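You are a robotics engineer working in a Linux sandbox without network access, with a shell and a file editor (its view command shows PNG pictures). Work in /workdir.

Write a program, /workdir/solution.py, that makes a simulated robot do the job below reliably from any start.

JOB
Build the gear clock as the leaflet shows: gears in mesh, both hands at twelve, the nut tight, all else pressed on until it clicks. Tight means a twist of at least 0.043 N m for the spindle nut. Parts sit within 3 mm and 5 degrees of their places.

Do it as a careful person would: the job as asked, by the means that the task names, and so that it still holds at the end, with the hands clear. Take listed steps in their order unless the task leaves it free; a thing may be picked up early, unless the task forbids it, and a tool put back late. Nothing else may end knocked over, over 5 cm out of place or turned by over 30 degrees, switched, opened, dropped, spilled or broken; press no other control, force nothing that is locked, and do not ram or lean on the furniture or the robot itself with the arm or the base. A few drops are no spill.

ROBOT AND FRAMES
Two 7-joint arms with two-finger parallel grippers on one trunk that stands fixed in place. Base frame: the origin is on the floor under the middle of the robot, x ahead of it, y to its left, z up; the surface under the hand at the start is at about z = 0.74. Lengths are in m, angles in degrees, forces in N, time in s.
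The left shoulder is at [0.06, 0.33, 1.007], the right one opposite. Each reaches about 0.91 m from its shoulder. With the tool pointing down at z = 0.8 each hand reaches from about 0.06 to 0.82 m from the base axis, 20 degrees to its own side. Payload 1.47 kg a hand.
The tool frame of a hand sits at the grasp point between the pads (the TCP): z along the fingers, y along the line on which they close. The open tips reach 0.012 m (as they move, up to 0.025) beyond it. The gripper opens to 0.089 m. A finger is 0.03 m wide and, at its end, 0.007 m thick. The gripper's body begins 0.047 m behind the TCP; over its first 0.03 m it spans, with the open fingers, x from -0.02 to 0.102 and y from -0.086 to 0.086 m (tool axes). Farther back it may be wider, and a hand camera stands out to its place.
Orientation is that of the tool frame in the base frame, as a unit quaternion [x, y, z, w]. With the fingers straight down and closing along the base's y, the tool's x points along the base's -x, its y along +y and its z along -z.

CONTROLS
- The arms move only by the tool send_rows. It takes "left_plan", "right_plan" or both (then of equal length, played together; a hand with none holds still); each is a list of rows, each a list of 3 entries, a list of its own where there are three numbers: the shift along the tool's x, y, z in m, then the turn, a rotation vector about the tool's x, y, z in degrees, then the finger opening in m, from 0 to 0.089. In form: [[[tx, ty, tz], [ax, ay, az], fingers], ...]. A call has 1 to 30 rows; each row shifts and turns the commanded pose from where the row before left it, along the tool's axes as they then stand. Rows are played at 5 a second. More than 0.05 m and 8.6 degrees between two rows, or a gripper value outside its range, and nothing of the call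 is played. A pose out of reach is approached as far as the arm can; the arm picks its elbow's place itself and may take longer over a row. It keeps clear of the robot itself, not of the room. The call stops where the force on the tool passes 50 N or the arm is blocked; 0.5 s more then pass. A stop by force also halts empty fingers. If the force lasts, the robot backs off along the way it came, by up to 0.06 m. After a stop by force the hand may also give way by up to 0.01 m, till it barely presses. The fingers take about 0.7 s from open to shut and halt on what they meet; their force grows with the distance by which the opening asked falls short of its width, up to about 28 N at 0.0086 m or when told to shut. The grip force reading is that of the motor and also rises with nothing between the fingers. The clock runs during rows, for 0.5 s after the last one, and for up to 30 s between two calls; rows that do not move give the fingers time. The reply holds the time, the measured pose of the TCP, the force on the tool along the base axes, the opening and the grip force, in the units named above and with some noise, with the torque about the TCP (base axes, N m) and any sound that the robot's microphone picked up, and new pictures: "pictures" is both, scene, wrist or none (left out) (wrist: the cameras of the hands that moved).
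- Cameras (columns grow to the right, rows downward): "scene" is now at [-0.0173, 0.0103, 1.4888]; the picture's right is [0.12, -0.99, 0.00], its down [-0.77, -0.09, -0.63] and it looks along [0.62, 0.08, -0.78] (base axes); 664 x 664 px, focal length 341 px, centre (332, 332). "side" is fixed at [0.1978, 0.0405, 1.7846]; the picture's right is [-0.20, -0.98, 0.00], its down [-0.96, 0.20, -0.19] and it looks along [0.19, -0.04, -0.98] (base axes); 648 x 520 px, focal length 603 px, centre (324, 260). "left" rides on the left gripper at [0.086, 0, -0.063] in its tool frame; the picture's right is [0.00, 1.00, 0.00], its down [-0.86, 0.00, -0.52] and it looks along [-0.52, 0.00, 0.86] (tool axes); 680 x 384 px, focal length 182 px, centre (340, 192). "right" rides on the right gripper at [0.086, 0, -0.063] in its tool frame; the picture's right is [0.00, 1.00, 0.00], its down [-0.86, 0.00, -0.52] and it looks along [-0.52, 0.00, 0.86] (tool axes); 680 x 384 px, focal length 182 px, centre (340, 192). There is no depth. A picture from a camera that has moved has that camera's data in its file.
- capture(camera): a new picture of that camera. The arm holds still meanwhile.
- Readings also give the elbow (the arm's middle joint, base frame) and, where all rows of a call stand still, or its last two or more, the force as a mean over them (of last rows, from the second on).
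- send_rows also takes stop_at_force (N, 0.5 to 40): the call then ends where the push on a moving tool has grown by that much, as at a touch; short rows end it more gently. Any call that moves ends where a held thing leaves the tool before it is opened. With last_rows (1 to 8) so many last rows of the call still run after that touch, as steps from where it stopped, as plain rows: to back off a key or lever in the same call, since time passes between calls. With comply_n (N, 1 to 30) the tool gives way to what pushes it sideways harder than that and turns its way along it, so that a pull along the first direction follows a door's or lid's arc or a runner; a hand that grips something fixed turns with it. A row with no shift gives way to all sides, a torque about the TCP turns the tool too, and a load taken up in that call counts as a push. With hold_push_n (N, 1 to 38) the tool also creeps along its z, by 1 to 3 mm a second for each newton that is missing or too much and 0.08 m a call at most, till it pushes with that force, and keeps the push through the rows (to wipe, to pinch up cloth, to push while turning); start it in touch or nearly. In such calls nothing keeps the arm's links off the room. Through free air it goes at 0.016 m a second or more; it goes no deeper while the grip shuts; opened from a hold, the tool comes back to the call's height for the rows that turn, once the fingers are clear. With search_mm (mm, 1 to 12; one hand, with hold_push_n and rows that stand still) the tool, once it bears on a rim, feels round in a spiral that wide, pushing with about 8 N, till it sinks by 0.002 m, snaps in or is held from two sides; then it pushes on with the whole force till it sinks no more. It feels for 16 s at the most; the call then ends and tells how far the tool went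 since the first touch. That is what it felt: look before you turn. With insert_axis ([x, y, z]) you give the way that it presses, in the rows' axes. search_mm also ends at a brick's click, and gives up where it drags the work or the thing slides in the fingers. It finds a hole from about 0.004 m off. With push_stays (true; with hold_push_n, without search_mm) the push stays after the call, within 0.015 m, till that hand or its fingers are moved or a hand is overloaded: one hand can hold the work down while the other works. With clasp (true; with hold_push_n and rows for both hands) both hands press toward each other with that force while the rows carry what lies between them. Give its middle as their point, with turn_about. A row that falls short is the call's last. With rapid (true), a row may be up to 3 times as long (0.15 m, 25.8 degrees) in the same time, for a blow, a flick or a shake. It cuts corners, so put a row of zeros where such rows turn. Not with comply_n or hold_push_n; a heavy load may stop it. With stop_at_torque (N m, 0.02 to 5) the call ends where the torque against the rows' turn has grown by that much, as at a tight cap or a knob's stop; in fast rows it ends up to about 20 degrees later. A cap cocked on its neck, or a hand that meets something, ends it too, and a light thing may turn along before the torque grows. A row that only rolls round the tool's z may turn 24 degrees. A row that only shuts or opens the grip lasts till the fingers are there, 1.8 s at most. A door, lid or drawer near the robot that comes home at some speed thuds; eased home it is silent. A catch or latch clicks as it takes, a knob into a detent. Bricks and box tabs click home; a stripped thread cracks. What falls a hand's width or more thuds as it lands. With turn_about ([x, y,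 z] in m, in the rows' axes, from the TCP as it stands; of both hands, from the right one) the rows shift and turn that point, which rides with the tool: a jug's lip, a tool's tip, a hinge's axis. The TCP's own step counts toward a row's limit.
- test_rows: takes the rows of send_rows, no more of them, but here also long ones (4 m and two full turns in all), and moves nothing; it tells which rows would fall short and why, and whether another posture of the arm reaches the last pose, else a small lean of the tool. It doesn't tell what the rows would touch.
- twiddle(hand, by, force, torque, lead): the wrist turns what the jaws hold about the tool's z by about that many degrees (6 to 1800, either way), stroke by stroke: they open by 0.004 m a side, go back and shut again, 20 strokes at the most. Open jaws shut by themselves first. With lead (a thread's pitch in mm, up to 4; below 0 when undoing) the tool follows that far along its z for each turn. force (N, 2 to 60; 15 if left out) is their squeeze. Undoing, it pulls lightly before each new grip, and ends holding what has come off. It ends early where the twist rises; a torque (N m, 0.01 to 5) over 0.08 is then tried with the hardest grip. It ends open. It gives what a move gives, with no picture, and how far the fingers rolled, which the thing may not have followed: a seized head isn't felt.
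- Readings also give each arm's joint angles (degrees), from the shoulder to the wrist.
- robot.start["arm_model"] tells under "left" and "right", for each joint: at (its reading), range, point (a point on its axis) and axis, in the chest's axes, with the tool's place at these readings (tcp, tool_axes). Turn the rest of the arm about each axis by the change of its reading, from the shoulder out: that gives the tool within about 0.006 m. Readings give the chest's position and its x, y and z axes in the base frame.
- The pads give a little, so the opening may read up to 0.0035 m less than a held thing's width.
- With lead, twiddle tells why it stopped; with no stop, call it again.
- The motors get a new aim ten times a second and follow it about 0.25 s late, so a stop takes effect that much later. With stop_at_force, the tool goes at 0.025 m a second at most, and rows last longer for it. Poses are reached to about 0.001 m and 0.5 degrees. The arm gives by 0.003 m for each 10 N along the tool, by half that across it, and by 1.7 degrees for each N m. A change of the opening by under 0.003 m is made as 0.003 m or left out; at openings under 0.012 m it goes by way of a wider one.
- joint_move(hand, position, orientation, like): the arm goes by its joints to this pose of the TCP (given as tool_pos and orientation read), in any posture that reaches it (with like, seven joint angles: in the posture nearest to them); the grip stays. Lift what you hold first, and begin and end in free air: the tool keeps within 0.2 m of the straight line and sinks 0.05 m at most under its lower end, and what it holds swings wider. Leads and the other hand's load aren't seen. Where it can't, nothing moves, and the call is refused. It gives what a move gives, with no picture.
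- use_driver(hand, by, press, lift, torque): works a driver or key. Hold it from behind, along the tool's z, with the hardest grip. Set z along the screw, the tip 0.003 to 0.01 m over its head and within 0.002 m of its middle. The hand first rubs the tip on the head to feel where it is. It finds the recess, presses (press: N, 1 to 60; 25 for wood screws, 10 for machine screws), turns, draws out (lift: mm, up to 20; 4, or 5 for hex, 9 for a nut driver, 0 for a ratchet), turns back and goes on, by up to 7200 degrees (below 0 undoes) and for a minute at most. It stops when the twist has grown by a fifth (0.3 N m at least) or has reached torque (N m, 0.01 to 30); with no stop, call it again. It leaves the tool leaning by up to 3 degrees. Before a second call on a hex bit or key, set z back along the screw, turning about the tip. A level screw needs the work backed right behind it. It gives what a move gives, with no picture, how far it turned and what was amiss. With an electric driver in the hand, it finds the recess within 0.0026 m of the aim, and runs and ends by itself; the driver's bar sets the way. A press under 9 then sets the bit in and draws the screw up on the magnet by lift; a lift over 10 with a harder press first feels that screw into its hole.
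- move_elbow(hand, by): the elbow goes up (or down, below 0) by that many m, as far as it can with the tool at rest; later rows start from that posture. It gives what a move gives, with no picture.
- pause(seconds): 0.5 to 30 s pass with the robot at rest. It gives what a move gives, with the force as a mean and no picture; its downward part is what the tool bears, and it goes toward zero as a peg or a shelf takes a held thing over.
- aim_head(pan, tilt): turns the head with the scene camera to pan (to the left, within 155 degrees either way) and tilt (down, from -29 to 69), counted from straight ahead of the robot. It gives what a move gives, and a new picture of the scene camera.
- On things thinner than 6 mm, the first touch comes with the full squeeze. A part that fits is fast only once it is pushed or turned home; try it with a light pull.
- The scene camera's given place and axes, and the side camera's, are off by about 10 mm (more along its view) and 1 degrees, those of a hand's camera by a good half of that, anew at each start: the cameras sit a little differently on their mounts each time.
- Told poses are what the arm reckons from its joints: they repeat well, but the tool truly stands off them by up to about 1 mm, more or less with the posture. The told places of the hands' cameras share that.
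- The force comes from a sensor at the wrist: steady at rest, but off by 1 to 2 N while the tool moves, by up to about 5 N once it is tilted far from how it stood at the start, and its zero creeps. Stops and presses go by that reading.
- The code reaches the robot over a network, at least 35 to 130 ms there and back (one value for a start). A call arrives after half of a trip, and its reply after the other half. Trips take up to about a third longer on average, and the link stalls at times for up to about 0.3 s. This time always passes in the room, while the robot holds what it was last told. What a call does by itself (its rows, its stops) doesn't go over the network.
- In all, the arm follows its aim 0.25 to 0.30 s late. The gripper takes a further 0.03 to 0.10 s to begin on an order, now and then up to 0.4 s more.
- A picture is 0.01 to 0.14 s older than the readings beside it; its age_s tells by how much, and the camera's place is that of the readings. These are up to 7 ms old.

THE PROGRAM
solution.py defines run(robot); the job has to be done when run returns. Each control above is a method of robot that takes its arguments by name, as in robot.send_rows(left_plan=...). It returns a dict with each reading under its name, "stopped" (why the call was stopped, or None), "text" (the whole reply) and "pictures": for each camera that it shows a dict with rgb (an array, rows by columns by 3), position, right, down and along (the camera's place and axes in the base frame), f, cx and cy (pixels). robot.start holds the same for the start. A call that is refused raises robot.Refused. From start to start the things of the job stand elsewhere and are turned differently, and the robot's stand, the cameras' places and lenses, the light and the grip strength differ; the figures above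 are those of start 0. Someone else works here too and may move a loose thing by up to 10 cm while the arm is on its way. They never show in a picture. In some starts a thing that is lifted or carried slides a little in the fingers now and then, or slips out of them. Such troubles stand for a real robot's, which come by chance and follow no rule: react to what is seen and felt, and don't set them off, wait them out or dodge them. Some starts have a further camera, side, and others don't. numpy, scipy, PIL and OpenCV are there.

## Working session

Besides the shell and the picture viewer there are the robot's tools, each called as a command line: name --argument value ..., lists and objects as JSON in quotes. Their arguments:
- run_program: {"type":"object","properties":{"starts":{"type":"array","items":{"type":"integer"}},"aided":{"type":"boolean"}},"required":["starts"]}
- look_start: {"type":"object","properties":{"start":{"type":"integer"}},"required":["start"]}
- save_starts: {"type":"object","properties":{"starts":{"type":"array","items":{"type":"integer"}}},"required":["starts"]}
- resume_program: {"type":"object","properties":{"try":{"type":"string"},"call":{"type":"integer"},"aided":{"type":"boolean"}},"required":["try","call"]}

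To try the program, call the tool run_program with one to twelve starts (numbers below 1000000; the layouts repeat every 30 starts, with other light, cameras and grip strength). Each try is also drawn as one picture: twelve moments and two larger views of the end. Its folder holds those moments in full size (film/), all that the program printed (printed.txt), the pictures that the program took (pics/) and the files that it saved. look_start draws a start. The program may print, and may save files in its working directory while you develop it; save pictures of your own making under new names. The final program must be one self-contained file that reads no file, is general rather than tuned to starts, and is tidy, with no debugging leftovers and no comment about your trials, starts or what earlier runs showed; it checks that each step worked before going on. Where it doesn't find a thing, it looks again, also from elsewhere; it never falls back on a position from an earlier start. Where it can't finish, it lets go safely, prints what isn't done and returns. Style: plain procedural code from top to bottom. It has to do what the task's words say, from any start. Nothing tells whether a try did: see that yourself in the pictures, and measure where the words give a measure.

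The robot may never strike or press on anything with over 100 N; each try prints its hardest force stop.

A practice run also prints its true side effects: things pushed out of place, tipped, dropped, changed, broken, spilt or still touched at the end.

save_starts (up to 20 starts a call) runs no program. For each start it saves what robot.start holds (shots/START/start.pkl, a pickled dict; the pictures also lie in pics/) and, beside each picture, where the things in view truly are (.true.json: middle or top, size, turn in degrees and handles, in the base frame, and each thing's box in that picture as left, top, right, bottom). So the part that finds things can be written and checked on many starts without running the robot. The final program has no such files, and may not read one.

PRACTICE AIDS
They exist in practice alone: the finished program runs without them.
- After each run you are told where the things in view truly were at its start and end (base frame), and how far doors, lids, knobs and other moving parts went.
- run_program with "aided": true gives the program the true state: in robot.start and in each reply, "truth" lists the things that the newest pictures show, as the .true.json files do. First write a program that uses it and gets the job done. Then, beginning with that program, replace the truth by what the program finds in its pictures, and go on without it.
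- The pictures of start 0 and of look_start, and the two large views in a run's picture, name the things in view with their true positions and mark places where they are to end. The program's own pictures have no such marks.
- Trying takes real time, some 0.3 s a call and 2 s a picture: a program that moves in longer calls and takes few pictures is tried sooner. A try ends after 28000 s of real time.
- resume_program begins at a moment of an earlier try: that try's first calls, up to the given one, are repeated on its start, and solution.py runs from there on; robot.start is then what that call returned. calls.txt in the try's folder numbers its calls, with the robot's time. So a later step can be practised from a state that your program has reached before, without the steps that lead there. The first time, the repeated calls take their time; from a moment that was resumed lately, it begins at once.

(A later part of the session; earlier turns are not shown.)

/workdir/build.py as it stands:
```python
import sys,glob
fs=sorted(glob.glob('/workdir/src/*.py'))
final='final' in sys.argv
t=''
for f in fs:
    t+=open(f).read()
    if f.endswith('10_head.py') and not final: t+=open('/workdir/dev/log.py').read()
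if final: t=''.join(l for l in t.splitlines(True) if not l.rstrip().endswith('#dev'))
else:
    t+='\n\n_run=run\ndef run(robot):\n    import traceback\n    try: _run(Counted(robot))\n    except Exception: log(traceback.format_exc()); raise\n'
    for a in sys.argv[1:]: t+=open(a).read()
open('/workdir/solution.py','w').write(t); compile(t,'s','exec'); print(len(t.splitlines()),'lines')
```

run_program --starts '[107,108,109,110,111,112,113,114,115,116,117,118]'

```text
start 107: the program ran to its end; ended at 2709 s after 1774 calls; force stops 0; side effects: none; picture: runs/058_start107/film.png
truly, at the start (base frame, m): clock plaque middle [0.527, -0.027, 0.764], turned -89.0 degrees; brass gear middle [0.468, 0.177, 0.752], turned 22.0 degrees; silver gear middle [0.466, 0.257, 0.752], turned -13.0 degrees; copper gear middle [0.548, 0.259, 0.752], turned 8.0 degrees; black gear middle [0.55, 0.177, 0.752], turned -20.0 degrees; red axle cap middle [0.45, 0.327, 0.752], turned -90.0 degrees; red axle cap middle [0.496, 0.327, 0.752], turned -90.0 degrees; red axle cap middle [0.542, 0.327, 0.752], turned -90.0 degrees; red axle cap middle [0.588, 0.327, 0.752], turned -90.0 degrees; hour pearl middle [0.452, -0.245, 0.753], turned -90.0 degrees; hour pearl middle [0.452, -0.297, 0.753], turned -90.0 degrees; hour pearl middle [0.452, -0.349, 0.753], turned -90.0 degrees; hour pearl middle [0.452, -0.401, 0.753], turned -90.0 degrees; cream rose stud middle [0.506, -0.299, 0.756], turned -90.0 degrees; pink rose stud middle [0.506, -0.415, 0.756], turned -90.0 degrees; brown rose stud middle [0.506, -0.241, 0.756], turned -90.0 degrees
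truly, at the end (base frame, m): clock plaque middle [0.527, -0.027, 0.764], turned -89.0 degrees; brass gear middle [0.566, -0.068, 0.766], turned 14.0 degrees; silver gear middle [0.553, -0.108, 0.766], turned -30.0 degrees; copper gear middle [0.515, -0.105, 0.766], turned -7.0 degrees; black gear middle [0.501, -0.071, 0.766], turned -27.0 degrees; red axle cap middle [0.502, -0.071, 0.779], turned -133.0 degrees; red axle cap middle [0.553, -0.107, 0.78], turned -126.0 degrees; red axle cap middle [0.566, -0.069, 0.78], turned -122.0 degrees; red axle cap middle [0.515, -0.105, 0.779], turned -122.0 degrees; hour pearl middle [0.57, 0.049, 0.767], turned -96.0 degrees; hour pearl middle [0.449, -0.245, 0.753], turned -166.0 degrees; hour pearl middle [0.452, -0.349, 0.753], turned -90.0 degrees; hour pearl middle [0.452, -0.401, 0.753], turned -90.0 degrees; cream rose stud middle [0.506, -0.299, 0.756], turned -90.0 degrees; pink rose stud middle [0.506, -0.415, 0.756], turned -90.0 degrees; brown rose stud middle [0.507, -0.24, 0.756], turned -89.0 degrees
Not done: pearl, pearl, pearl, pearl, hour hand, minute hand, nut, cream rose, pink rose, brown rose, teal rose

start 108: the program ran to its end; ended at 1495 s after 1012 calls; force stops 0; side effects: none; picture: runs/058_start108/film.png
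truly, at the start (base frame, m): clock plaque middle [0.579, -0.022, 0.764], turned -169.0 degrees; brass gear middle [0.516, 0.219, 0.752], turned 24.0 degrees; silver gear middle [0.512, 0.299, 0.752], turned -11.0 degrees; copper gear middle [0.593, 0.304, 0.752], turned 10.0 degrees; black gear middle [0.598, 0.222, 0.752], turned -18.0 degrees; red axle cap middle [0.493, 0.368, 0.752], turned -88.0 degrees; red axle cap middle [0.539, 0.37, 0.752], turned -88.0 degrees; red axle cap middle [0.584, 0.372, 0.752], turned -88.0 degrees; red axle cap middle [0.63, 0.373, 0.752], turned -88.0 degrees; hour pearl middle [0.502, -0.195, 0.753], turned -90.0 degrees; hour pearl middle [0.502, -0.247, 0.753], turned -90.0 degrees; hour pearl middle [0.502, -0.299, 0.753], turned -90.0 degrees; hour pearl middle [0.502, -0.351, 0.753], turned -90.0 degrees; cream rose stud middle [0.556, -0.249, 0.756], turned -90.0 degrees; pink rose stud middle [0.556, -0.365, 0.756], turned -90.0 degrees; brown rose stud middle [0.556, -0.191, 0.756], turned -90.0 degrees
truly, at the end (base frame, m): clock plaque middle [0.55, -0.022, 0.764], turned -168.0 degrees; brass gear middle [0.517, -0.068, 0.766], turned -22.0 degrees; silver gear middle [0.476, -0.062, 0.766], turned -39.0 degrees; copper gear middle [0.472, -0.024, 0.766], turned -18.0 degrees; black gear middle [0.503, -0.005, 0.766], turned -28.0 degrees; red axle cap middle [0.503, -0.005, 0.779], turned -111.0 degrees; red axle cap middle [0.472, -0.024, 0.779], turned -130.0 degrees; red axle cap middle [0.476, -0.062, 0.779], turned -122.0 degrees; red axle cap middle [0.517, -0.068, 0.779], turned -131.0 degrees; hour pearl middle [0.598, 0.032, 0.768], turned -71.0 degrees; hour pearl middle [0.617, -0.06, 0.768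], turned -67.0 degrees; hour pearl middle [0.562, -0.024, 0.768], turned -46.0 degrees; hour pearl middle [0.654, -0.005, 0.768], turned -59.0 degrees; cream rose stud middle [0.564, -0.085, 0.768], turned -61.0 degrees; pink rose stud middle [0.461, -0.098, 0.768], turned -103.0 degrees; brown rose stud middle [0.439, 0.012, 0.768], turned -59.0 degrees
The clock is built.

start 109: the program ran to its end; ended at 1509 s after 1003 calls; force stops 0; side effects: none; picture: runs/058_start109/film.png
truly, at the start (base frame, m): clock plaque middle [0.48, -0.001, 0.764], turned -90.0 degrees; brass gear middle [0.368, 0.227, 0.752], turned 22.0 degrees; silver gear middle [0.366, 0.307, 0.752], turned -13.0 degrees; copper gear middle [0.448, 0.309, 0.752], turned 8.0 degrees; black gear middle [0.45, 0.227, 0.752], turned -20.0 degrees; red axle cap middle [0.35, 0.377, 0.752], turned -90.0 degrees; red axle cap middle [0.396, 0.377, 0.752], turned -90.0 degrees; red axle cap middle [0.442, 0.377, 0.752], turned -90.0 degrees; red axle cap middle [0.488, 0.377, 0.752], turned -90.0 degrees; hour pearl middle [0.352, -0.195, 0.753], turned -90.0 degrees; hour pearl middle [0.352, -0.247, 0.753], turned -90.0 degrees; hour pearl middle [0.352, -0.299, 0.753], turned -90.0 degrees; hour pearl middle [0.352, -0.351, 0.753], turned -90.0 degrees; cream rose stud middle [0.406, -0.249, 0.756], turned -90.0 degrees; pink rose stud middle [0.406, -0.365, 0.756], turned -90.0 degrees; brown rose stud middle [0.406, -0.191, 0.756], turned -90.0 degrees
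truly, at the end (base frame, m): clock plaque middle [0.478, -0.001, 0.764], turned -89.0 degrees; brass gear middle [0.517, -0.042, 0.766], turned 2.0 degrees; silver gear middle [0.504, -0.081, 0.766], turned -78.0 degrees; copper gear middle [0.466, -0.079, 0.766], turned -21.0 degrees; black gear middle [0.453, -0.044, 0.766], turned -42.0 degrees; red axle cap middle [0.504, -0.081, 0.779], turned -151.0 degrees; red axle cap middle [0.466, -0.078, 0.779], turned -149.0 degrees; red axle cap middle [0.453, -0.044, 0.779], turned -139.0 degrees; red axle cap middle [0.517, -0.042, 0.779], turned -138.0 degrees; hour pearl middle [0.434, 0.056, 0.768], turned -73.0 degrees; hour pearl middle [0.48, 0.104, 0.768], turned -63.0 degrees; hour pearl middle [0.528, 0.058, 0.768], turned -51.0 degrees; hour pearl middle [0.482, 0.01, 0.768], turned -47.0 degrees; cream rose stud middle [0.542, 0.002, 0.768], turned -69.0 degrees; pink rose stud middle [0.537, -0.102, 0.768], turned -44.0 degrees; brown rose stud middle [0.424, -0.104, 0.768], turned -86.0 degrees
The clock is built.

start 110: the program ran to its end; ended at 1540 s after 1012 calls; force stops 1, the hardest at 50 N; side effects: none; picture: runs/058_start110/film.png
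truly, at the start (base frame, m): clock plaque middle [0.542, -0.084, 0.764], turned -162.0 degrees; brass gear middle [0.455, 0.133, 0.752], turned 19.0 degrees; silver gear middle [0.457, 0.213, 0.752], turned -16.0 degrees; copper gear middle [0.539, 0.211, 0.752], turned 5.0 degrees; black gear middle [0.537, 0.129, 0.752], turned -23.0 degrees; red axle cap middle [0.445, 0.284, 0.752], turned -93.0 degrees; red axle cap middle [0.49, 0.281, 0.752], turned -93.0 degrees; red axle cap middle [0.536, 0.279, 0.752], turned -93.0 degrees; red axle cap middle [0.582, 0.277, 0.752], turned -93.0 degrees; hour pearl middle [0.452, -0.295, 0.753], turned -90.0 degrees; hour pearl middle [0.452, -0.347, 0.753], turned -90.0 degrees; hour pearl middle [0.452, -0.399, 0.753], turned -90.0 degrees; hour pearl middle [0.452, -0.451, 0.753], turned -90.0 degrees; cream rose stud middle [0.506, -0.349, 0.756], turned -90.0 degrees; pink rose stud middle [0.506, -0.465, 0.756], turned -90.0 degrees; brown rose stud middle [0.506, -0.291, 0.756], turned -90.0 degrees
truly, at the end (base frame, m): clock plaque middle [0.459, -0.066, 0.764], turned -156.0 degrees; brass gear middle [0.435, -0.117, 0.766], turned 22.0 degrees; silver gear middle [0.394, -0.12, 0.766], turned -40.0 degrees; copper gear middle [0.382, -0.084, 0.766], turned 6.0 degrees; black gear middle [0.409, -0.059, 0.766], turned 5.0 degrees; red axle cap middle [0.409, -0.059, 0.779], turned -123.0 degrees; red axle cap middle [0.382, -0.084, 0.779], turned -128.0 degrees; red axle cap middle [0.394, -0.12, 0.779], turned -128.0 degrees; red axle cap middle [0.435, -0.118, 0.78], turned -122.0 degrees; hour pearl middle [0.532, -0.089, 0.768], turned -67.0 degrees; hour pearl middle [0.47, -0.065, 0.768], turned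 -56.0 degrees; hour pearl middle [0.495, -0.003, 0.768], turned -40.0 degrees; hour pearl middle [0.557, -0.027, 0.768], turned -45.0 degrees; cream rose stud middle [0.485, -0.124, 0.768], turned -62.0 degrees; pink rose stud middle [0.388, -0.159, 0.768], turned -86.0 degrees; brown rose stud middle [0.342, -0.055, 0.768], turned -51.0 degrees
The clock is built.

start 111: the program ran to its end; ended at 1461 s after 984 calls; force stops 0; side effects: none; picture: runs/058_start111/film.png
truly, at the start (base frame, m): clock plaque middle [0.535, 0.021, 0.764], turned 164.0 degrees; brass gear middle [0.444, 0.237, 0.752], turned 14.0 degrees; silver gear middle [0.453, 0.317, 0.752], turned -21.0 degrees; copper gear middle [0.535, 0.308, 0.752], turned 0.0 degrees; black gear middle [0.526, 0.227, 0.752], turned -28.0 degrees; red axle cap middle [0.446, 0.389, 0.752], turned -98.0 degrees; red axle cap middle [0.492, 0.383, 0.752], turned -98.0 degrees; red axle cap middle [0.537, 0.377, 0.752], turned -98.0 degrees; red axle cap middle [0.583, 0.37, 0.752], turned -98.0 degrees; hour pearl middle [0.452, -0.195, 0.753], turned -90.0 degrees; hour pearl middle [0.452, -0.247, 0.753], turned -90.0 degrees; hour pearl middle [0.452, -0.299, 0.753], turned -90.0 degrees; hour pearl middle [0.452, -0.351, 0.753], turned -90.0 degrees; cream rose stud middle [0.506, -0.249, 0.756], turned -90.0 degrees; pink rose stud middle [0.506, -0.365, 0.756], turned -90.0 degrees; brown rose stud middle [0.506, -0.191, 0.756], turned -90.0 degrees
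truly, at the end (base frame, m): clock plaque middle [0.533, 0.022, 0.764], turned 163.0 degrees; brass gear middle [0.481, -0.003, 0.766], turned -19.0 degrees; silver gear middle [0.449, 0.022, 0.766], turned -78.0 degrees; copper gear middle [0.462, 0.057, 0.766], turned -34.0 degrees; black gear middle [0.499, 0.059, 0.766], turned -67.0 degrees; red axle cap middle [0.462, 0.058, 0.779], turned -142.0 degrees; red axle cap middle [0.499, 0.06, 0.779], turned -137.0 degrees; red axle cap middle [0.448, 0.022, 0.78], turned -143.0 degrees; red axle cap middle [0.481, -0.002, 0.779], turned -132.0 degrees; hour pearl middle [0.573, -0.044, 0.768], turned -77.0 degrees; hour pearl middle [0.542, 0.015, 0.768], turned -74.0 degrees; hour pearl middle [0.6, 0.047, 0.768], turned -49.0 degrees; hour pearl middle [0.632, -0.012, 0.768], turned -60.0 degrees; cream rose stud middle [0.515, -0.04, 0.768], turned -68.0 degrees; pink rose stud middle [0.418, -0.004, 0.768], turned -29.0 degrees; brown rose stud middle [0.45, 0.105, 0.768], turned -68.0 degrees
The clock is built.

start 112: the program ran to its end; ended at 1858 s after 1225 calls; force stops 1, the hardest at 50 N; side effects: none; picture: runs/058_start112/film.png
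truly, at the start (base frame, m): clock plaque middle [0.536, 0.068, 0.764], turned -166.0 degrees; brass gear middle [0.454, 0.29, 0.752], turned 15.0 degrees; silver gear middle [0.462, 0.369, 0.752], turned -20.0 degrees; copper gear middle [0.544, 0.361, 0.752], turned 1.0 degrees; black gear middle [0.536, 0.28, 0.752], turned -27.0 degrees; red axle cap middle [0.455, 0.441, 0.752], turned -97.0 degrees; red axle cap middle [0.501, 0.435, 0.752], turned -97.0 degrees; red axle cap middle [0.546, 0.429, 0.752], turned -97.0 degrees; red axle cap middle [0.592, 0.424, 0.752], turned -97.0 degrees; hour pearl middle [0.452, -0.145, 0.753], turned -90.0 degrees; hour pearl middle [0.452, -0.197, 0.753], turned -90.0 degrees; hour pearl middle [0.452, -0.249, 0.753], turned -90.0 degrees; hour pearl middle [0.452, -0.301, 0.753], turned -90.0 degrees; cream rose stud middle [0.506, -0.199, 0.756], turned -90.0 degrees; pink rose stud middle [0.506, -0.315, 0.756], turned -90.0 degrees; brown rose stud middle [0.506, -0.141, 0.756], turned -90.0 degrees
truly, at the end (base frame, m): clock plaque middle [0.536, 0.069, 0.764], turned -165.0 degrees; brass gear middle [0.505, 0.021, 0.766], turned -15.0 degrees; silver gear middle [0.464, 0.025, 0.766], turned -71.0 degrees; copper gear middle [0.458, 0.063, 0.766], turned -36.0 degrees; black gear middle [0.488, 0.083, 0.766], turned -33.0 degrees; red axle cap middle [0.505, 0.021, 0.779], turned -153.0 degrees; red axle cap middle [0.464, 0.025, 0.779], turned -151.0 degrees; red axle cap middle [0.458, 0.063, 0.779], turned -145.0 degrees; red axle cap middle [0.488, 0.084, 0.779], turned -14.0 degrees; hour pearl middle [0.548, 0.068, 0.768], turned -66.0 degrees; hour pearl middle [0.605, 0.034, 0.768], turned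 -70.0 degrees; hour pearl middle [0.581, 0.125, 0.768], turned -63.0 degrees; hour pearl middle [0.639, 0.091, 0.768], turned -68.0 degrees; cream rose stud middle [0.553, 0.007, 0.768], turned -14.0 degrees; pink rose stud middle [0.451, -0.012, 0.768], turned -101.0 degrees; brown rose stud middle [0.423, 0.097, 0.768], turned -74.0 degrees
The clock is built.

start 113: the program ran to its end; ended at 1539 s after 966 calls; force stops 0; side effects: none; picture: runs/058_start113/film.png
truly, at the start (base frame, m): clock plaque middle [0.488, -0.096, 0.764], turned -82.0 degrees; brass gear middle [0.369, 0.122, 0.752], turned 25.0 degrees; silver gear middle [0.363, 0.202, 0.752], turned -10.0 degrees; copper gear middle [0.444, 0.208, 0.752], turned 11.0 degrees; black gear middle [0.451, 0.127, 0.752], turned -17.0 degrees; red axle cap middle [0.342, 0.271, 0.752], turned -87.0 degrees; red axle cap middle [0.388, 0.273, 0.752], turned -87.0 degrees; red axle cap middle [0.434, 0.276, 0.752], turned -87.0 degrees; red axle cap middle [0.48, 0.279, 0.752], turned -87.0 degrees; hour pearl middle [0.349, -0.299, 0.753], turned -88.0 degrees; hour pearl middle [0.35, -0.351, 0.753], turned -88.0 degrees; hour pearl middle [0.351, -0.403, 0.753], turned -88.0 degrees; hour pearl middle [0.353, -0.455, 0.753], turned -88.0 degrees; cream rose stud middle [0.404, -0.351, 0.756], turned -88.0 degrees; pink rose stud middle [0.407, -0.467, 0.756], turned -88.0 degrees; brown rose stud middle [0.402, -0.293, 0.756], turned -88.0 degrees
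truly, at the end (base frame, m): clock plaque middle [0.488, -0.095, 0.764], turned -82.0 degrees; brass gear middle [0.532, -0.131, 0.766], turned 3.0 degrees; silver gear middle [0.523, -0.172, 0.766], turned -23.0 degrees; copper gear middle [0.485, -0.174, 0.766], turned -6.0 degrees; black gear middle [0.468, -0.141, 0.766], turned -15.0 degrees; red axle cap middle [0.468, -0.141, 0.779], turned -116.0 degrees; red axle cap middle [0.485, -0.173, 0.779], turned -113.0 degrees; red axle cap middle [0.523, -0.172, 0.78], turned -123.0 degrees; red axle cap middle [0.531, -0.131, 0.779], turned -122.0 degrees; hour pearl middle [0.477, 0.01, 0.768], turned -17.0 degrees; hour pearl middle [0.437, -0.044, 0.768], turned -46.0 degrees; hour pearl middle [0.53, -0.03, 0.768], turned -40.0 degrees; hour pearl middle [0.49, -0.084, 0.768], turned -38.0 degrees; cream rose stud middle [0.551, -0.085, 0.768], turned -57.0 degrees; pink rose stud middle [0.558, -0.188, 0.768], turned -84.0 degrees; brown rose stud middle [0.446, -0.204, 0.768], turned -72.0 degrees
The clock is built.

start 114: the program ran to its end; ended at 2155 s after 1381 calls; force stops 0; side effects: none; picture: runs/058_start114/film.png
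truly, at the start (base frame, m): clock plaque middle [0.617, 0.102, 0.764], turned -90.0 degrees; brass gear middle [0.507, 0.321, 0.752], turned 27.0 degrees; silver gear middle [0.498, 0.4, 0.752], turned -8.0 degrees; copper gear middle [0.579, 0.409, 0.752], turned 13.0 degrees; black gear middle [0.589, 0.328, 0.752], turned -15.0 degrees; red axle cap middle [0.476, 0.468, 0.752], turned -85.0 degrees; red axle cap middle [0.522, 0.473, 0.752], turned -85.0 degrees; red axle cap middle [0.567, 0.477, 0.752], turned -85.0 degrees; red axle cap middle [0.613, 0.481, 0.752], turned -85.0 degrees; hour pearl middle [0.507, -0.089, 0.753], turned -94.0 degrees; hour pearl middle [0.504, -0.141, 0.753], turned -94.0 degrees; hour pearl middle [0.5, -0.193, 0.753], turned -94.0 degrees; hour pearl middle [0.497, -0.245, 0.753], turned -94.0 degrees; cream rose stud middle [0.557, -0.146, 0.756], turned -94.0 degrees; pink rose stud middle [0.549, -0.262, 0.756], turned -94.0 degrees; brown rose stud middle [0.561, -0.088, 0.756], turned -94.0 degrees
truly, at the end (base frame, m): clock plaque middle [0.599, 0.11, 0.764], turned -93.0 degrees; brass gear middle [0.635, 0.066, 0.766], turned -8.0 degrees; silver gear middle [0.619, 0.028, 0.766], turned -38.0 degrees; copper gear middle [0.581, 0.034, 0.766], turned -36.0 degrees; black gear middle [0.571, 0.069, 0.766], turned -38.0 degrees; red axle cap middle [0.57, 0.069, 0.78], turned -135.0 degrees; red axle cap middle [0.581, 0.034, 0.779], turned -138.0 degrees; red axle cap middle [0.619, 0.028, 0.779], turned -132.0 degrees; red axle cap middle [0.635, 0.066, 0.779], turned -122.0 degrees; hour pearl middle [0.609, 0.215, 0.768], turned -66.0 degrees; hour pearl middle [0.56, 0.17, 0.768], turned -76.0 degrees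; hour pearl middle [0.654, 0.165, 0.768], turned -88.0 degrees; hour pearl middle [0.604, 0.121, 0.768], turned -92.0 degrees; cream rose stud middle [0.663, 0.108, 0.768], turned -149.0 degrees; pink rose stud middle [0.65, 0.005, 0.768], turned -51.0 degrees; brown rose stud middle [0.538, 0.012, 0.768], turned -85.0 degrees
The clock is built.

start 115: the program ran to its end; ended at 1598 s after 1049 calls; force stops 0; side effects: none; picture: runs/058_start115/film.png
truly, at the start (base frame, m): clock plaque middle [0.489, -0.09, 0.764], turned -85.0 degrees; brass gear middle [0.418, 0.127, 0.752], turned 22.0 degrees; silver gear middle [0.416, 0.207, 0.752], turned -13.0 degrees; copper gear middle [0.498, 0.209, 0.752], turned 8.0 degrees; black gear middle [0.5, 0.127, 0.752], turned -20.0 degrees; red axle cap middle [0.4, 0.277, 0.752], turned -90.0 degrees; red axle cap middle [0.446, 0.277, 0.752], turned -90.0 degrees; red axle cap middle [0.492, 0.277, 0.752], turned -90.0 degrees; red axle cap middle [0.538, 0.277, 0.752], turned -90.0 degrees; hour pearl middle [0.402, -0.295, 0.753], turned -90.0 degrees; hour pearl middle [0.402, -0.347, 0.753], turned -90.0 degrees; hour pearl middle [0.402, -0.399, 0.753], turned -90.0 degrees; hour pearl middle [0.402, -0.451, 0.753], turned -90.0 degrees; cream rose stud middle [0.456, -0.349, 0.756], turned -90.0 degrees; pink rose stud middle [0.456, -0.465, 0.756], turned -90.0 degrees; brown rose stud middle [0.456, -0.291, 0.756], turned -90.0 degrees
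truly, at the end (base frame, m): clock plaque middle [0.484, -0.089, 0.764], turned -83.0 degrees; brass gear middle [0.527, -0.126, 0.766], turned 9.0 degrees; silver gear middle [0.518, -0.166, 0.766], turned -6.0 degrees; copper gear middle [0.48, -0.168, 0.766], turned 12.0 degrees; black gear middle [0.463, -0.135, 0.766], turned -4.0 degrees; red axle cap middle [0.463, -0.135, 0.779], turned -119.0 degrees; red axle cap middle [0.48, -0.168, 0.78], turned -145.0 degrees; red axle cap middle [0.527, -0.126, 0.779], turned -114.0 degrees; red axle cap middle [0.518, -0.166, 0.779], turned -121.0 degrees; hour pearl middle [0.527, -0.025, 0.768], turned -58.0 degrees; hour pearl middle [0.487, -0.078, 0.768], turned -46.0 degrees; hour pearl middle [0.434, -0.037, 0.768], turned -35.0 degrees; hour pearl middle [0.475, 0.015, 0.768], turned -29.0 degrees; cream rose stud middle [0.547, -0.08, 0.768], turned -62.0 degrees; pink rose stud middle [0.553, -0.183, 0.768], turned -47.0 degrees; brown rose stud middle [0.441, -0.197, 0.768], turned -70.0 degrees
The clock is built.

start 116: the program ran to its end; ended at 1582 s after 1052 calls; force stops 0; side effects: none; picture: runs/058_start116/film.png
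truly, at the start (base frame, m): clock plaque middle [0.565, 0.071, 0.764], turned -86.0 degrees; brass gear middle [0.468, 0.277, 0.752], turned 22.0 degrees; silver gear middle [0.466, 0.357, 0.752], turned -13.0 degrees; copper gear middle [0.548, 0.359, 0.752], turned 8.0 degrees; black gear middle [0.55, 0.277, 0.752], turned -20.0 degrees; red axle cap middle [0.45, 0.427, 0.752], turned -90.0 degrees; red axle cap middle [0.496, 0.427, 0.752], turned -90.0 degrees; red axle cap middle [0.542, 0.427, 0.752], turned -90.0 degrees; red axle cap middle [0.588, 0.427, 0.752], turned -90.0 degrees; hour pearl middle [0.452, -0.145, 0.753], turned -90.0 degrees; hour pearl middle [0.452, -0.197, 0.753], turned -90.0 degrees; hour pearl middle [0.452, -0.249, 0.753], turned -90.0 degrees; hour pearl middle [0.452, -0.301, 0.753], turned -90.0 degrees; cream rose stud middle [0.506, -0.199, 0.756], turned -90.0 degrees; pink rose stud middle [0.506, -0.315, 0.756], turned -90.0 degrees; brown rose stud middle [0.506, -0.141, 0.756], turned -90.0 degrees
truly, at the end (base frame, m): clock plaque middle [0.562, 0.072, 0.764], turned -84.0 degrees; brass gear middle [0.604, 0.034, 0.766], turned 1.0 degrees; silver gear middle [0.594, -0.007, 0.766], turned -59.0 degrees; copper gear middle [0.556, -0.007, 0.766], turned -29.0 degrees; black gear middle [0.54, 0.026, 0.766], turned -21.0 degrees; red axle cap middle [0.54, 0.026, 0.779], turned -138.0 degrees; red axle cap middle [0.594, -0.006, 0.78], turned -138.0 degrees; red axle cap middle [0.604, 0.033, 0.78], turned -127.0 degrees; red axle cap middle [0.556, -0.007, 0.779], turned -146.0 degrees; hour pearl middle [0.556, 0.176, 0.768], turned -70.0 degrees; hour pearl middle [0.565, 0.083, 0.768], turned -69.0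 degrees; hour pearl middle [0.607, 0.134, 0.768], turned -55.0 degrees; hour pearl middle [0.514, 0.125, 0.768], turned -36.0 degrees; cream rose stud middle [0.626, 0.079, 0.768], turned -76.0 degrees; pink rose stud middle [0.629, -0.024, 0.768], turned -45.0 degrees; brown rose stud middle [0.516, -0.035, 0.768], turned -75.0 degrees
The clock is built.

start 117: the program ran to its end; ended at 1645 s after 1085 calls; force stops 0; side effects: none; picture: runs/058_start117/film.png
truly, at the start (base frame, m): clock plaque middle [0.485, -0.035, 0.764], turned -99.0 degrees; brass gear middle [0.418, 0.177, 0.752], turned 22.0 degrees; silver gear middle [0.416, 0.257, 0.752], turned -13.0 degrees; copper gear middle [0.498, 0.259, 0.752], turned 8.0 degrees; black gear middle [0.5, 0.177, 0.752], turned -20.0 degrees; red axle cap middle [0.4, 0.327, 0.752], turned -90.0 degrees; red axle cap middle [0.446, 0.327, 0.752], turned -90.0 degrees; red axle cap middle [0.492, 0.327, 0.752], turned -90.0 degrees; red axle cap middle [0.538, 0.327, 0.752], turned -90.0 degrees; hour pearl middle [0.402, -0.245, 0.753], turned -90.0 degrees; hour pearl middle [0.402, -0.297, 0.753], turned -90.0 degrees; hour pearl middle [0.402, -0.349, 0.753], turned -90.0 degrees; hour pearl middle [0.402, -0.401, 0.753], turned -90.0 degrees; cream rose stud middle [0.456, -0.299, 0.756], turned -90.0 degrees; pink rose stud middle [0.456, -0.415, 0.756], turned -90.0 degrees; brown rose stud middle [0.456, -0.241, 0.756], turned -90.0 degrees
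truly, at the end (base frame, m): clock plaque middle [0.484, -0.038, 0.764], turned -99.0 degrees; brass gear middle [0.515, -0.085, 0.766], turned 22.0 degrees; silver gear middle [0.496, -0.121, 0.766], turned -64.0 degrees; copper gear middle [0.459, -0.112, 0.766], turned -26.0 degrees; black gear middle [0.451, -0.076, 0.766], turned -26.0 degrees; red axle cap middle [0.496, -0.121, 0.779], turned -128.0 degrees; red axle cap middle [0.459, -0.112, 0.779], turned -136.0 degrees; red axle cap middle [0.451, -0.076, 0.779], turned -126.0 degrees; red axle cap middle [0.515, -0.085, 0.78], turned -128.0 degrees; hour pearl middle [0.543, 0.012, 0.768], turned -61.0 degrees; hour pearl middle [0.49, -0.027, 0.768], turned -52.0 degrees; hour pearl middle [0.45, 0.026, 0.768], turned -42.0 degrees; hour pearl middle [0.504, 0.066, 0.768], turned -37.0 degrees; cream rose stud middle [0.547, -0.046, 0.768], turned -58.0 degrees; pink rose stud middle [0.525, -0.147, 0.768], turned -49.0 degrees; brown rose stud middle [0.413, -0.13, 0.768], turned -71.0 degrees
The clock is built.

start 118: the program ran to its end; ended at 1991 s after 1359 calls; force stops 0; side effects: none; picture: runs/058_start118/film.png
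truly, at the start (base frame, m): clock plaque middle [0.428, 0.037, 0.764], turned -165.0 degrees; brass gear middle [0.369, 0.274, 0.752], turned 26.0 degrees; silver gear middle [0.361, 0.354, 0.752], turned -9.0 degrees; copper gear middle [0.443, 0.362, 0.752], turned 12.0 degrees; black gear middle [0.451, 0.281, 0.752], turned -16.0 degrees; red axle cap middle [0.34, 0.423, 0.752], turned -86.0 degrees; red axle cap middle [0.386, 0.426, 0.752], turned -86.0 degrees; red axle cap middle [0.431, 0.43, 0.752], turned -86.0 degrees; red axle cap middle [0.477, 0.433, 0.752], turned -86.0 degrees; hour pearl middle [0.352, -0.145, 0.753], turned -90.0 degrees; hour pearl middle [0.352, -0.197, 0.753], turned -90.0 degrees; hour pearl middle [0.352, -0.249, 0.753], turned -90.0 degrees; hour pearl middle [0.352, -0.301, 0.753], turned -90.0 degrees; cream rose stud middle [0.406, -0.199, 0.756], turned -90.0 degrees; pink rose stud middle [0.406, -0.315, 0.756], turned -90.0 degrees; brown rose stud middle [0.406, -0.141, 0.756], turned -90.0 degrees
truly, at the end (base frame, m): clock plaque middle [0.427, 0.035, 0.764], turned -165.0 degrees; brass gear middle [0.396, -0.012, 0.766], turned -21.0 degrees; silver gear middle [0.355, -0.009, 0.766], turned -68.0 degrees; copper gear middle [0.349, 0.029, 0.766], turned -92.0 degrees; black gear middle [0.379, 0.05, 0.766], turned -26.0 degrees; red axle cap middle [0.379, 0.05, 0.779], turned -150.0 degrees; red axle cap middle [0.349, 0.029, 0.779], turned -148.0 degrees; red axle cap middle [0.355, -0.008, 0.779], turned -142.0 degrees; red axle cap middle [0.396, -0.012, 0.779], turned -140.0 degrees; hour pearl middle [0.53, 0.058, 0.768], turned -82.0 degrees; hour pearl middle [0.496, 0.0, 0.768], turned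 -73.0 degrees; hour pearl middle [0.439, 0.034, 0.768], turned -59.0 degrees; hour pearl middle [0.473, 0.091, 0.768], turned -57.0 degrees; cream rose stud middle [0.444, -0.026, 0.768], turned -74.0 degrees; pink rose stud middle [0.343, -0.045, 0.768], turned -105.0 degrees; brown rose stud middle [0.314, 0.064, 0.768], turned -84.0 degrees
The clock is built.
```

View /workdir/runs/058_start107/film.png

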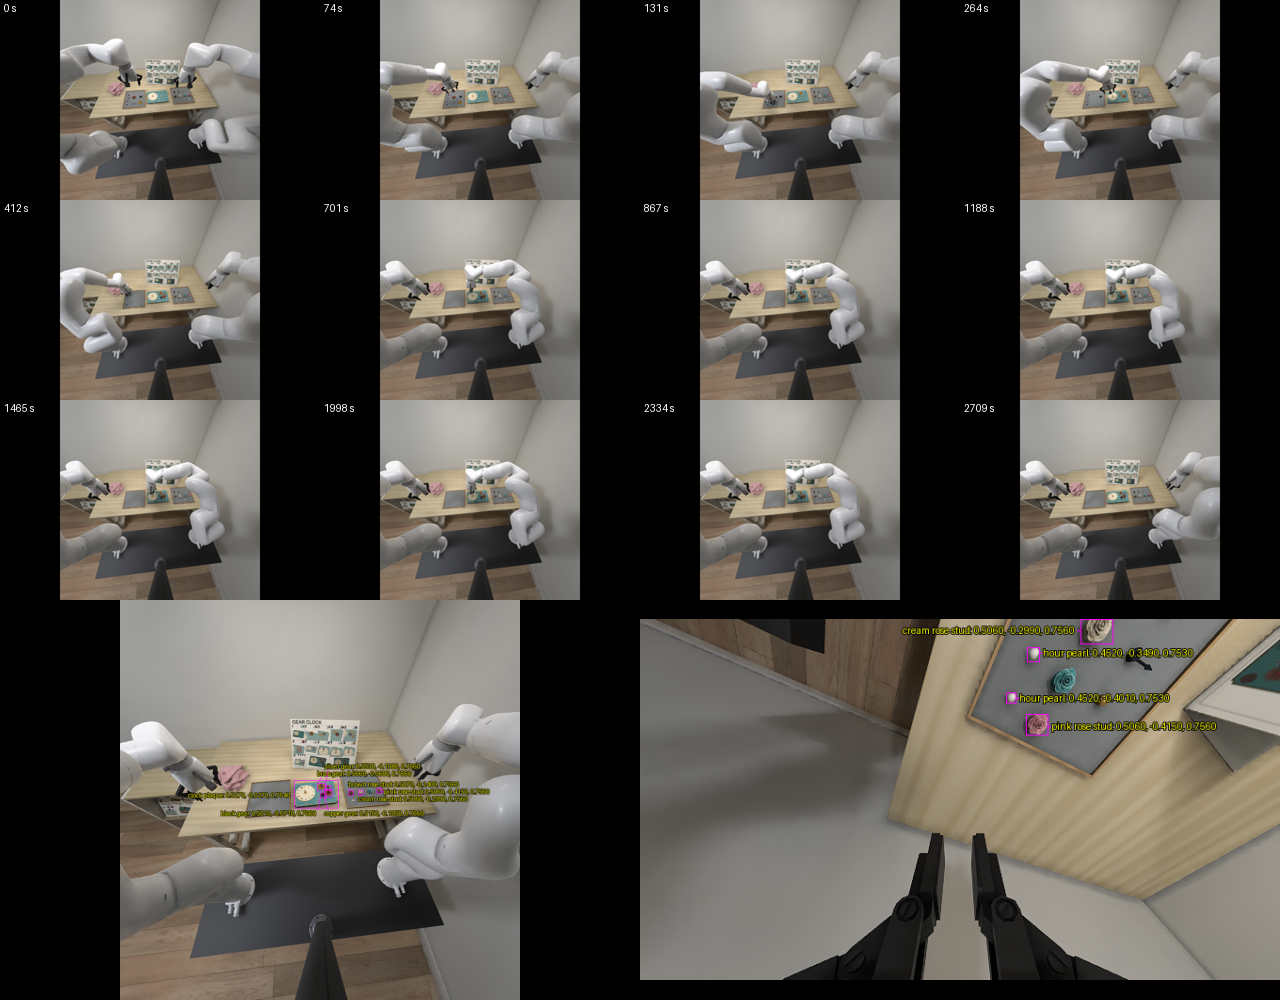

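```bash
cd /workdir; ls runs/058_start107 | head; ls runs/058_start107/pics | wc -l; sed -n 400,420p runs/058_start107/calls.txt | cut -c1-250; grep -n -i "force\b.*50\|stopped" runs/058_start110/calls.txt | head -5; cat dev/step.sh; cat dev/res.py; cat dev/crop2.py
```

```text
calls.txt
film
film.png
pics
printed.txt
solution.py
272
400 609.9 s send_rows
401 614.7 s send_rows
402 617.7 s send_rows
403 618.5 s send_rows
404 618.5 s capture
405 619.6 s send_rows
406 620.6 s send_rows
407 621.6 s send_rows
408 623.2 s send_rows
409 624.8 s send_rows
410 626.0 s send_rows
411 627.0 s send_rows
412 628.6 s send_rows
413 628.6 s capture
414 629.6 s send_rows
415 632.0 s send_rows
416 635.7 s send_rows
417 636.7 s send_rows
418 637.7 s send_rows
419 638.7 s send_rows
420 639.6 s send_rows
#!/bin/bash
# step.sh RUN CALL [N]: compact log of one step
awk -v c=$2 '/^=====/{on=($NF==c)} on' /workdir/runs/$1/log.txt | grep -v "choice\|lift pull\|^spot\|^  at\|  plaque\|spotted\|rejected\|elbow\|leaning" | sed -e 's/stopped in row.*asked.*/(stop)/' -e 's/; the commanded.*//' -e 's/  */ /g' | awk '/\[pic/{p=$2; next} /identify/{printf "%s ", p} {print}' | sed -e 's/\] \([-0-9.]* [0-9]*\) \[.*/] \1/' | cut -c1-110 | tr '\n' '|' | sed -e 's/|GRASP failed|/ X\n/g' -e 's/|\([0-9]*  identify\)/\n\1/g' | head -${3:-12} | cut -c1-${W:-230}
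"""res.py RUN CALL [body.py]: builds a solution.py that goes on from that call of that run."""
import sys,re,subprocess,numpy as np,os
run,call=sys.argv[1],int(sys.argv[2]); L=open(f'/workdir/runs/{run}/log.txt').read().splitlines()
res={}; plaque=None; idx=-1; arm='left'
for l in L:
    m=re.match(r'  \[pic (\d+) (\w+)',l)
    if m:
        if int(m.group(1))>call: break
        arm=m.group(2)
    if l.startswith('====='):
        if int(l.split()[-1])>call: break
        idx+=1
    if l.startswith('RESULT'): res[l.split()[1]]=eval(l[l.index('['):])
    if l.startswith('  plaque') and float(l.split()[-1])>25: plaque=[float(x) for x in re.search(r'\[(.*?)\]',l).group(1).split()]
body=open(sys.argv[3]).read() if len(sys.argv)>3 else 'def body(job):\n    build(job)\n'
open('/workdir/dev/x_res.py','w').write(f'''
{body}
def run(robot):
    import traceback
    robot=Counted(robot); CALLS[0]={call}
    job=make_job(robot); job.plaque=np.array({plaque}); res={res}; job.centre=job.plaque[:2]
    for arm in job.arms:
        arm.mount=np.array(res[arm.name][4:10]); arm.white=np.array(res[arm.name][10:]); log("RESULT",arm.name,res[arm.name])
        if arm.name=="{arm}": job.arm=arm
        arm.park=np.array([420,job.plaque[1]+470*arm.side,job.plaque[2]+220])
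    for s in job.steps[:{idx}]: s.done=True; s.yaw=0
    job.index={idx}
    try: body(job)
    except Exception: log(traceback.format_exc()); raise
''')
os.chdir('/workdir'); subprocess.run(['python3','build.py','dev/x_res.py']); print('step',idx,arm,plaque)
import sys,cv2,numpy as np,glob
run=sys.argv[1]; x0,y0,x1,y1=map(int,sys.argv[2].split(',')); sc=float(sys.argv[3]); cols=int(sys.argv[4]); ims=[]
for n in sys.argv[5:]:
    f=glob.glob(f'/workdir/runs/{run}/pics/{int(n):03d}_*.png')[0]
    im=cv2.resize(cv2.imread(f)[y0:y1,x0:x1],None,fx=sc,fy=sc,interpolation=cv2.INTER_CUBIC); cv2.putText(im,n,(4,16),0,.6,(0,0,255),2); ims.append(im)
while len(ims)%cols: ims.append(ims[0]*0)
cv2.imwrite('/workdir/dev/a.png',np.vstack([np.hstack(ims[i:i+cols]) for i in range(0,len(ims),cols)]))
```

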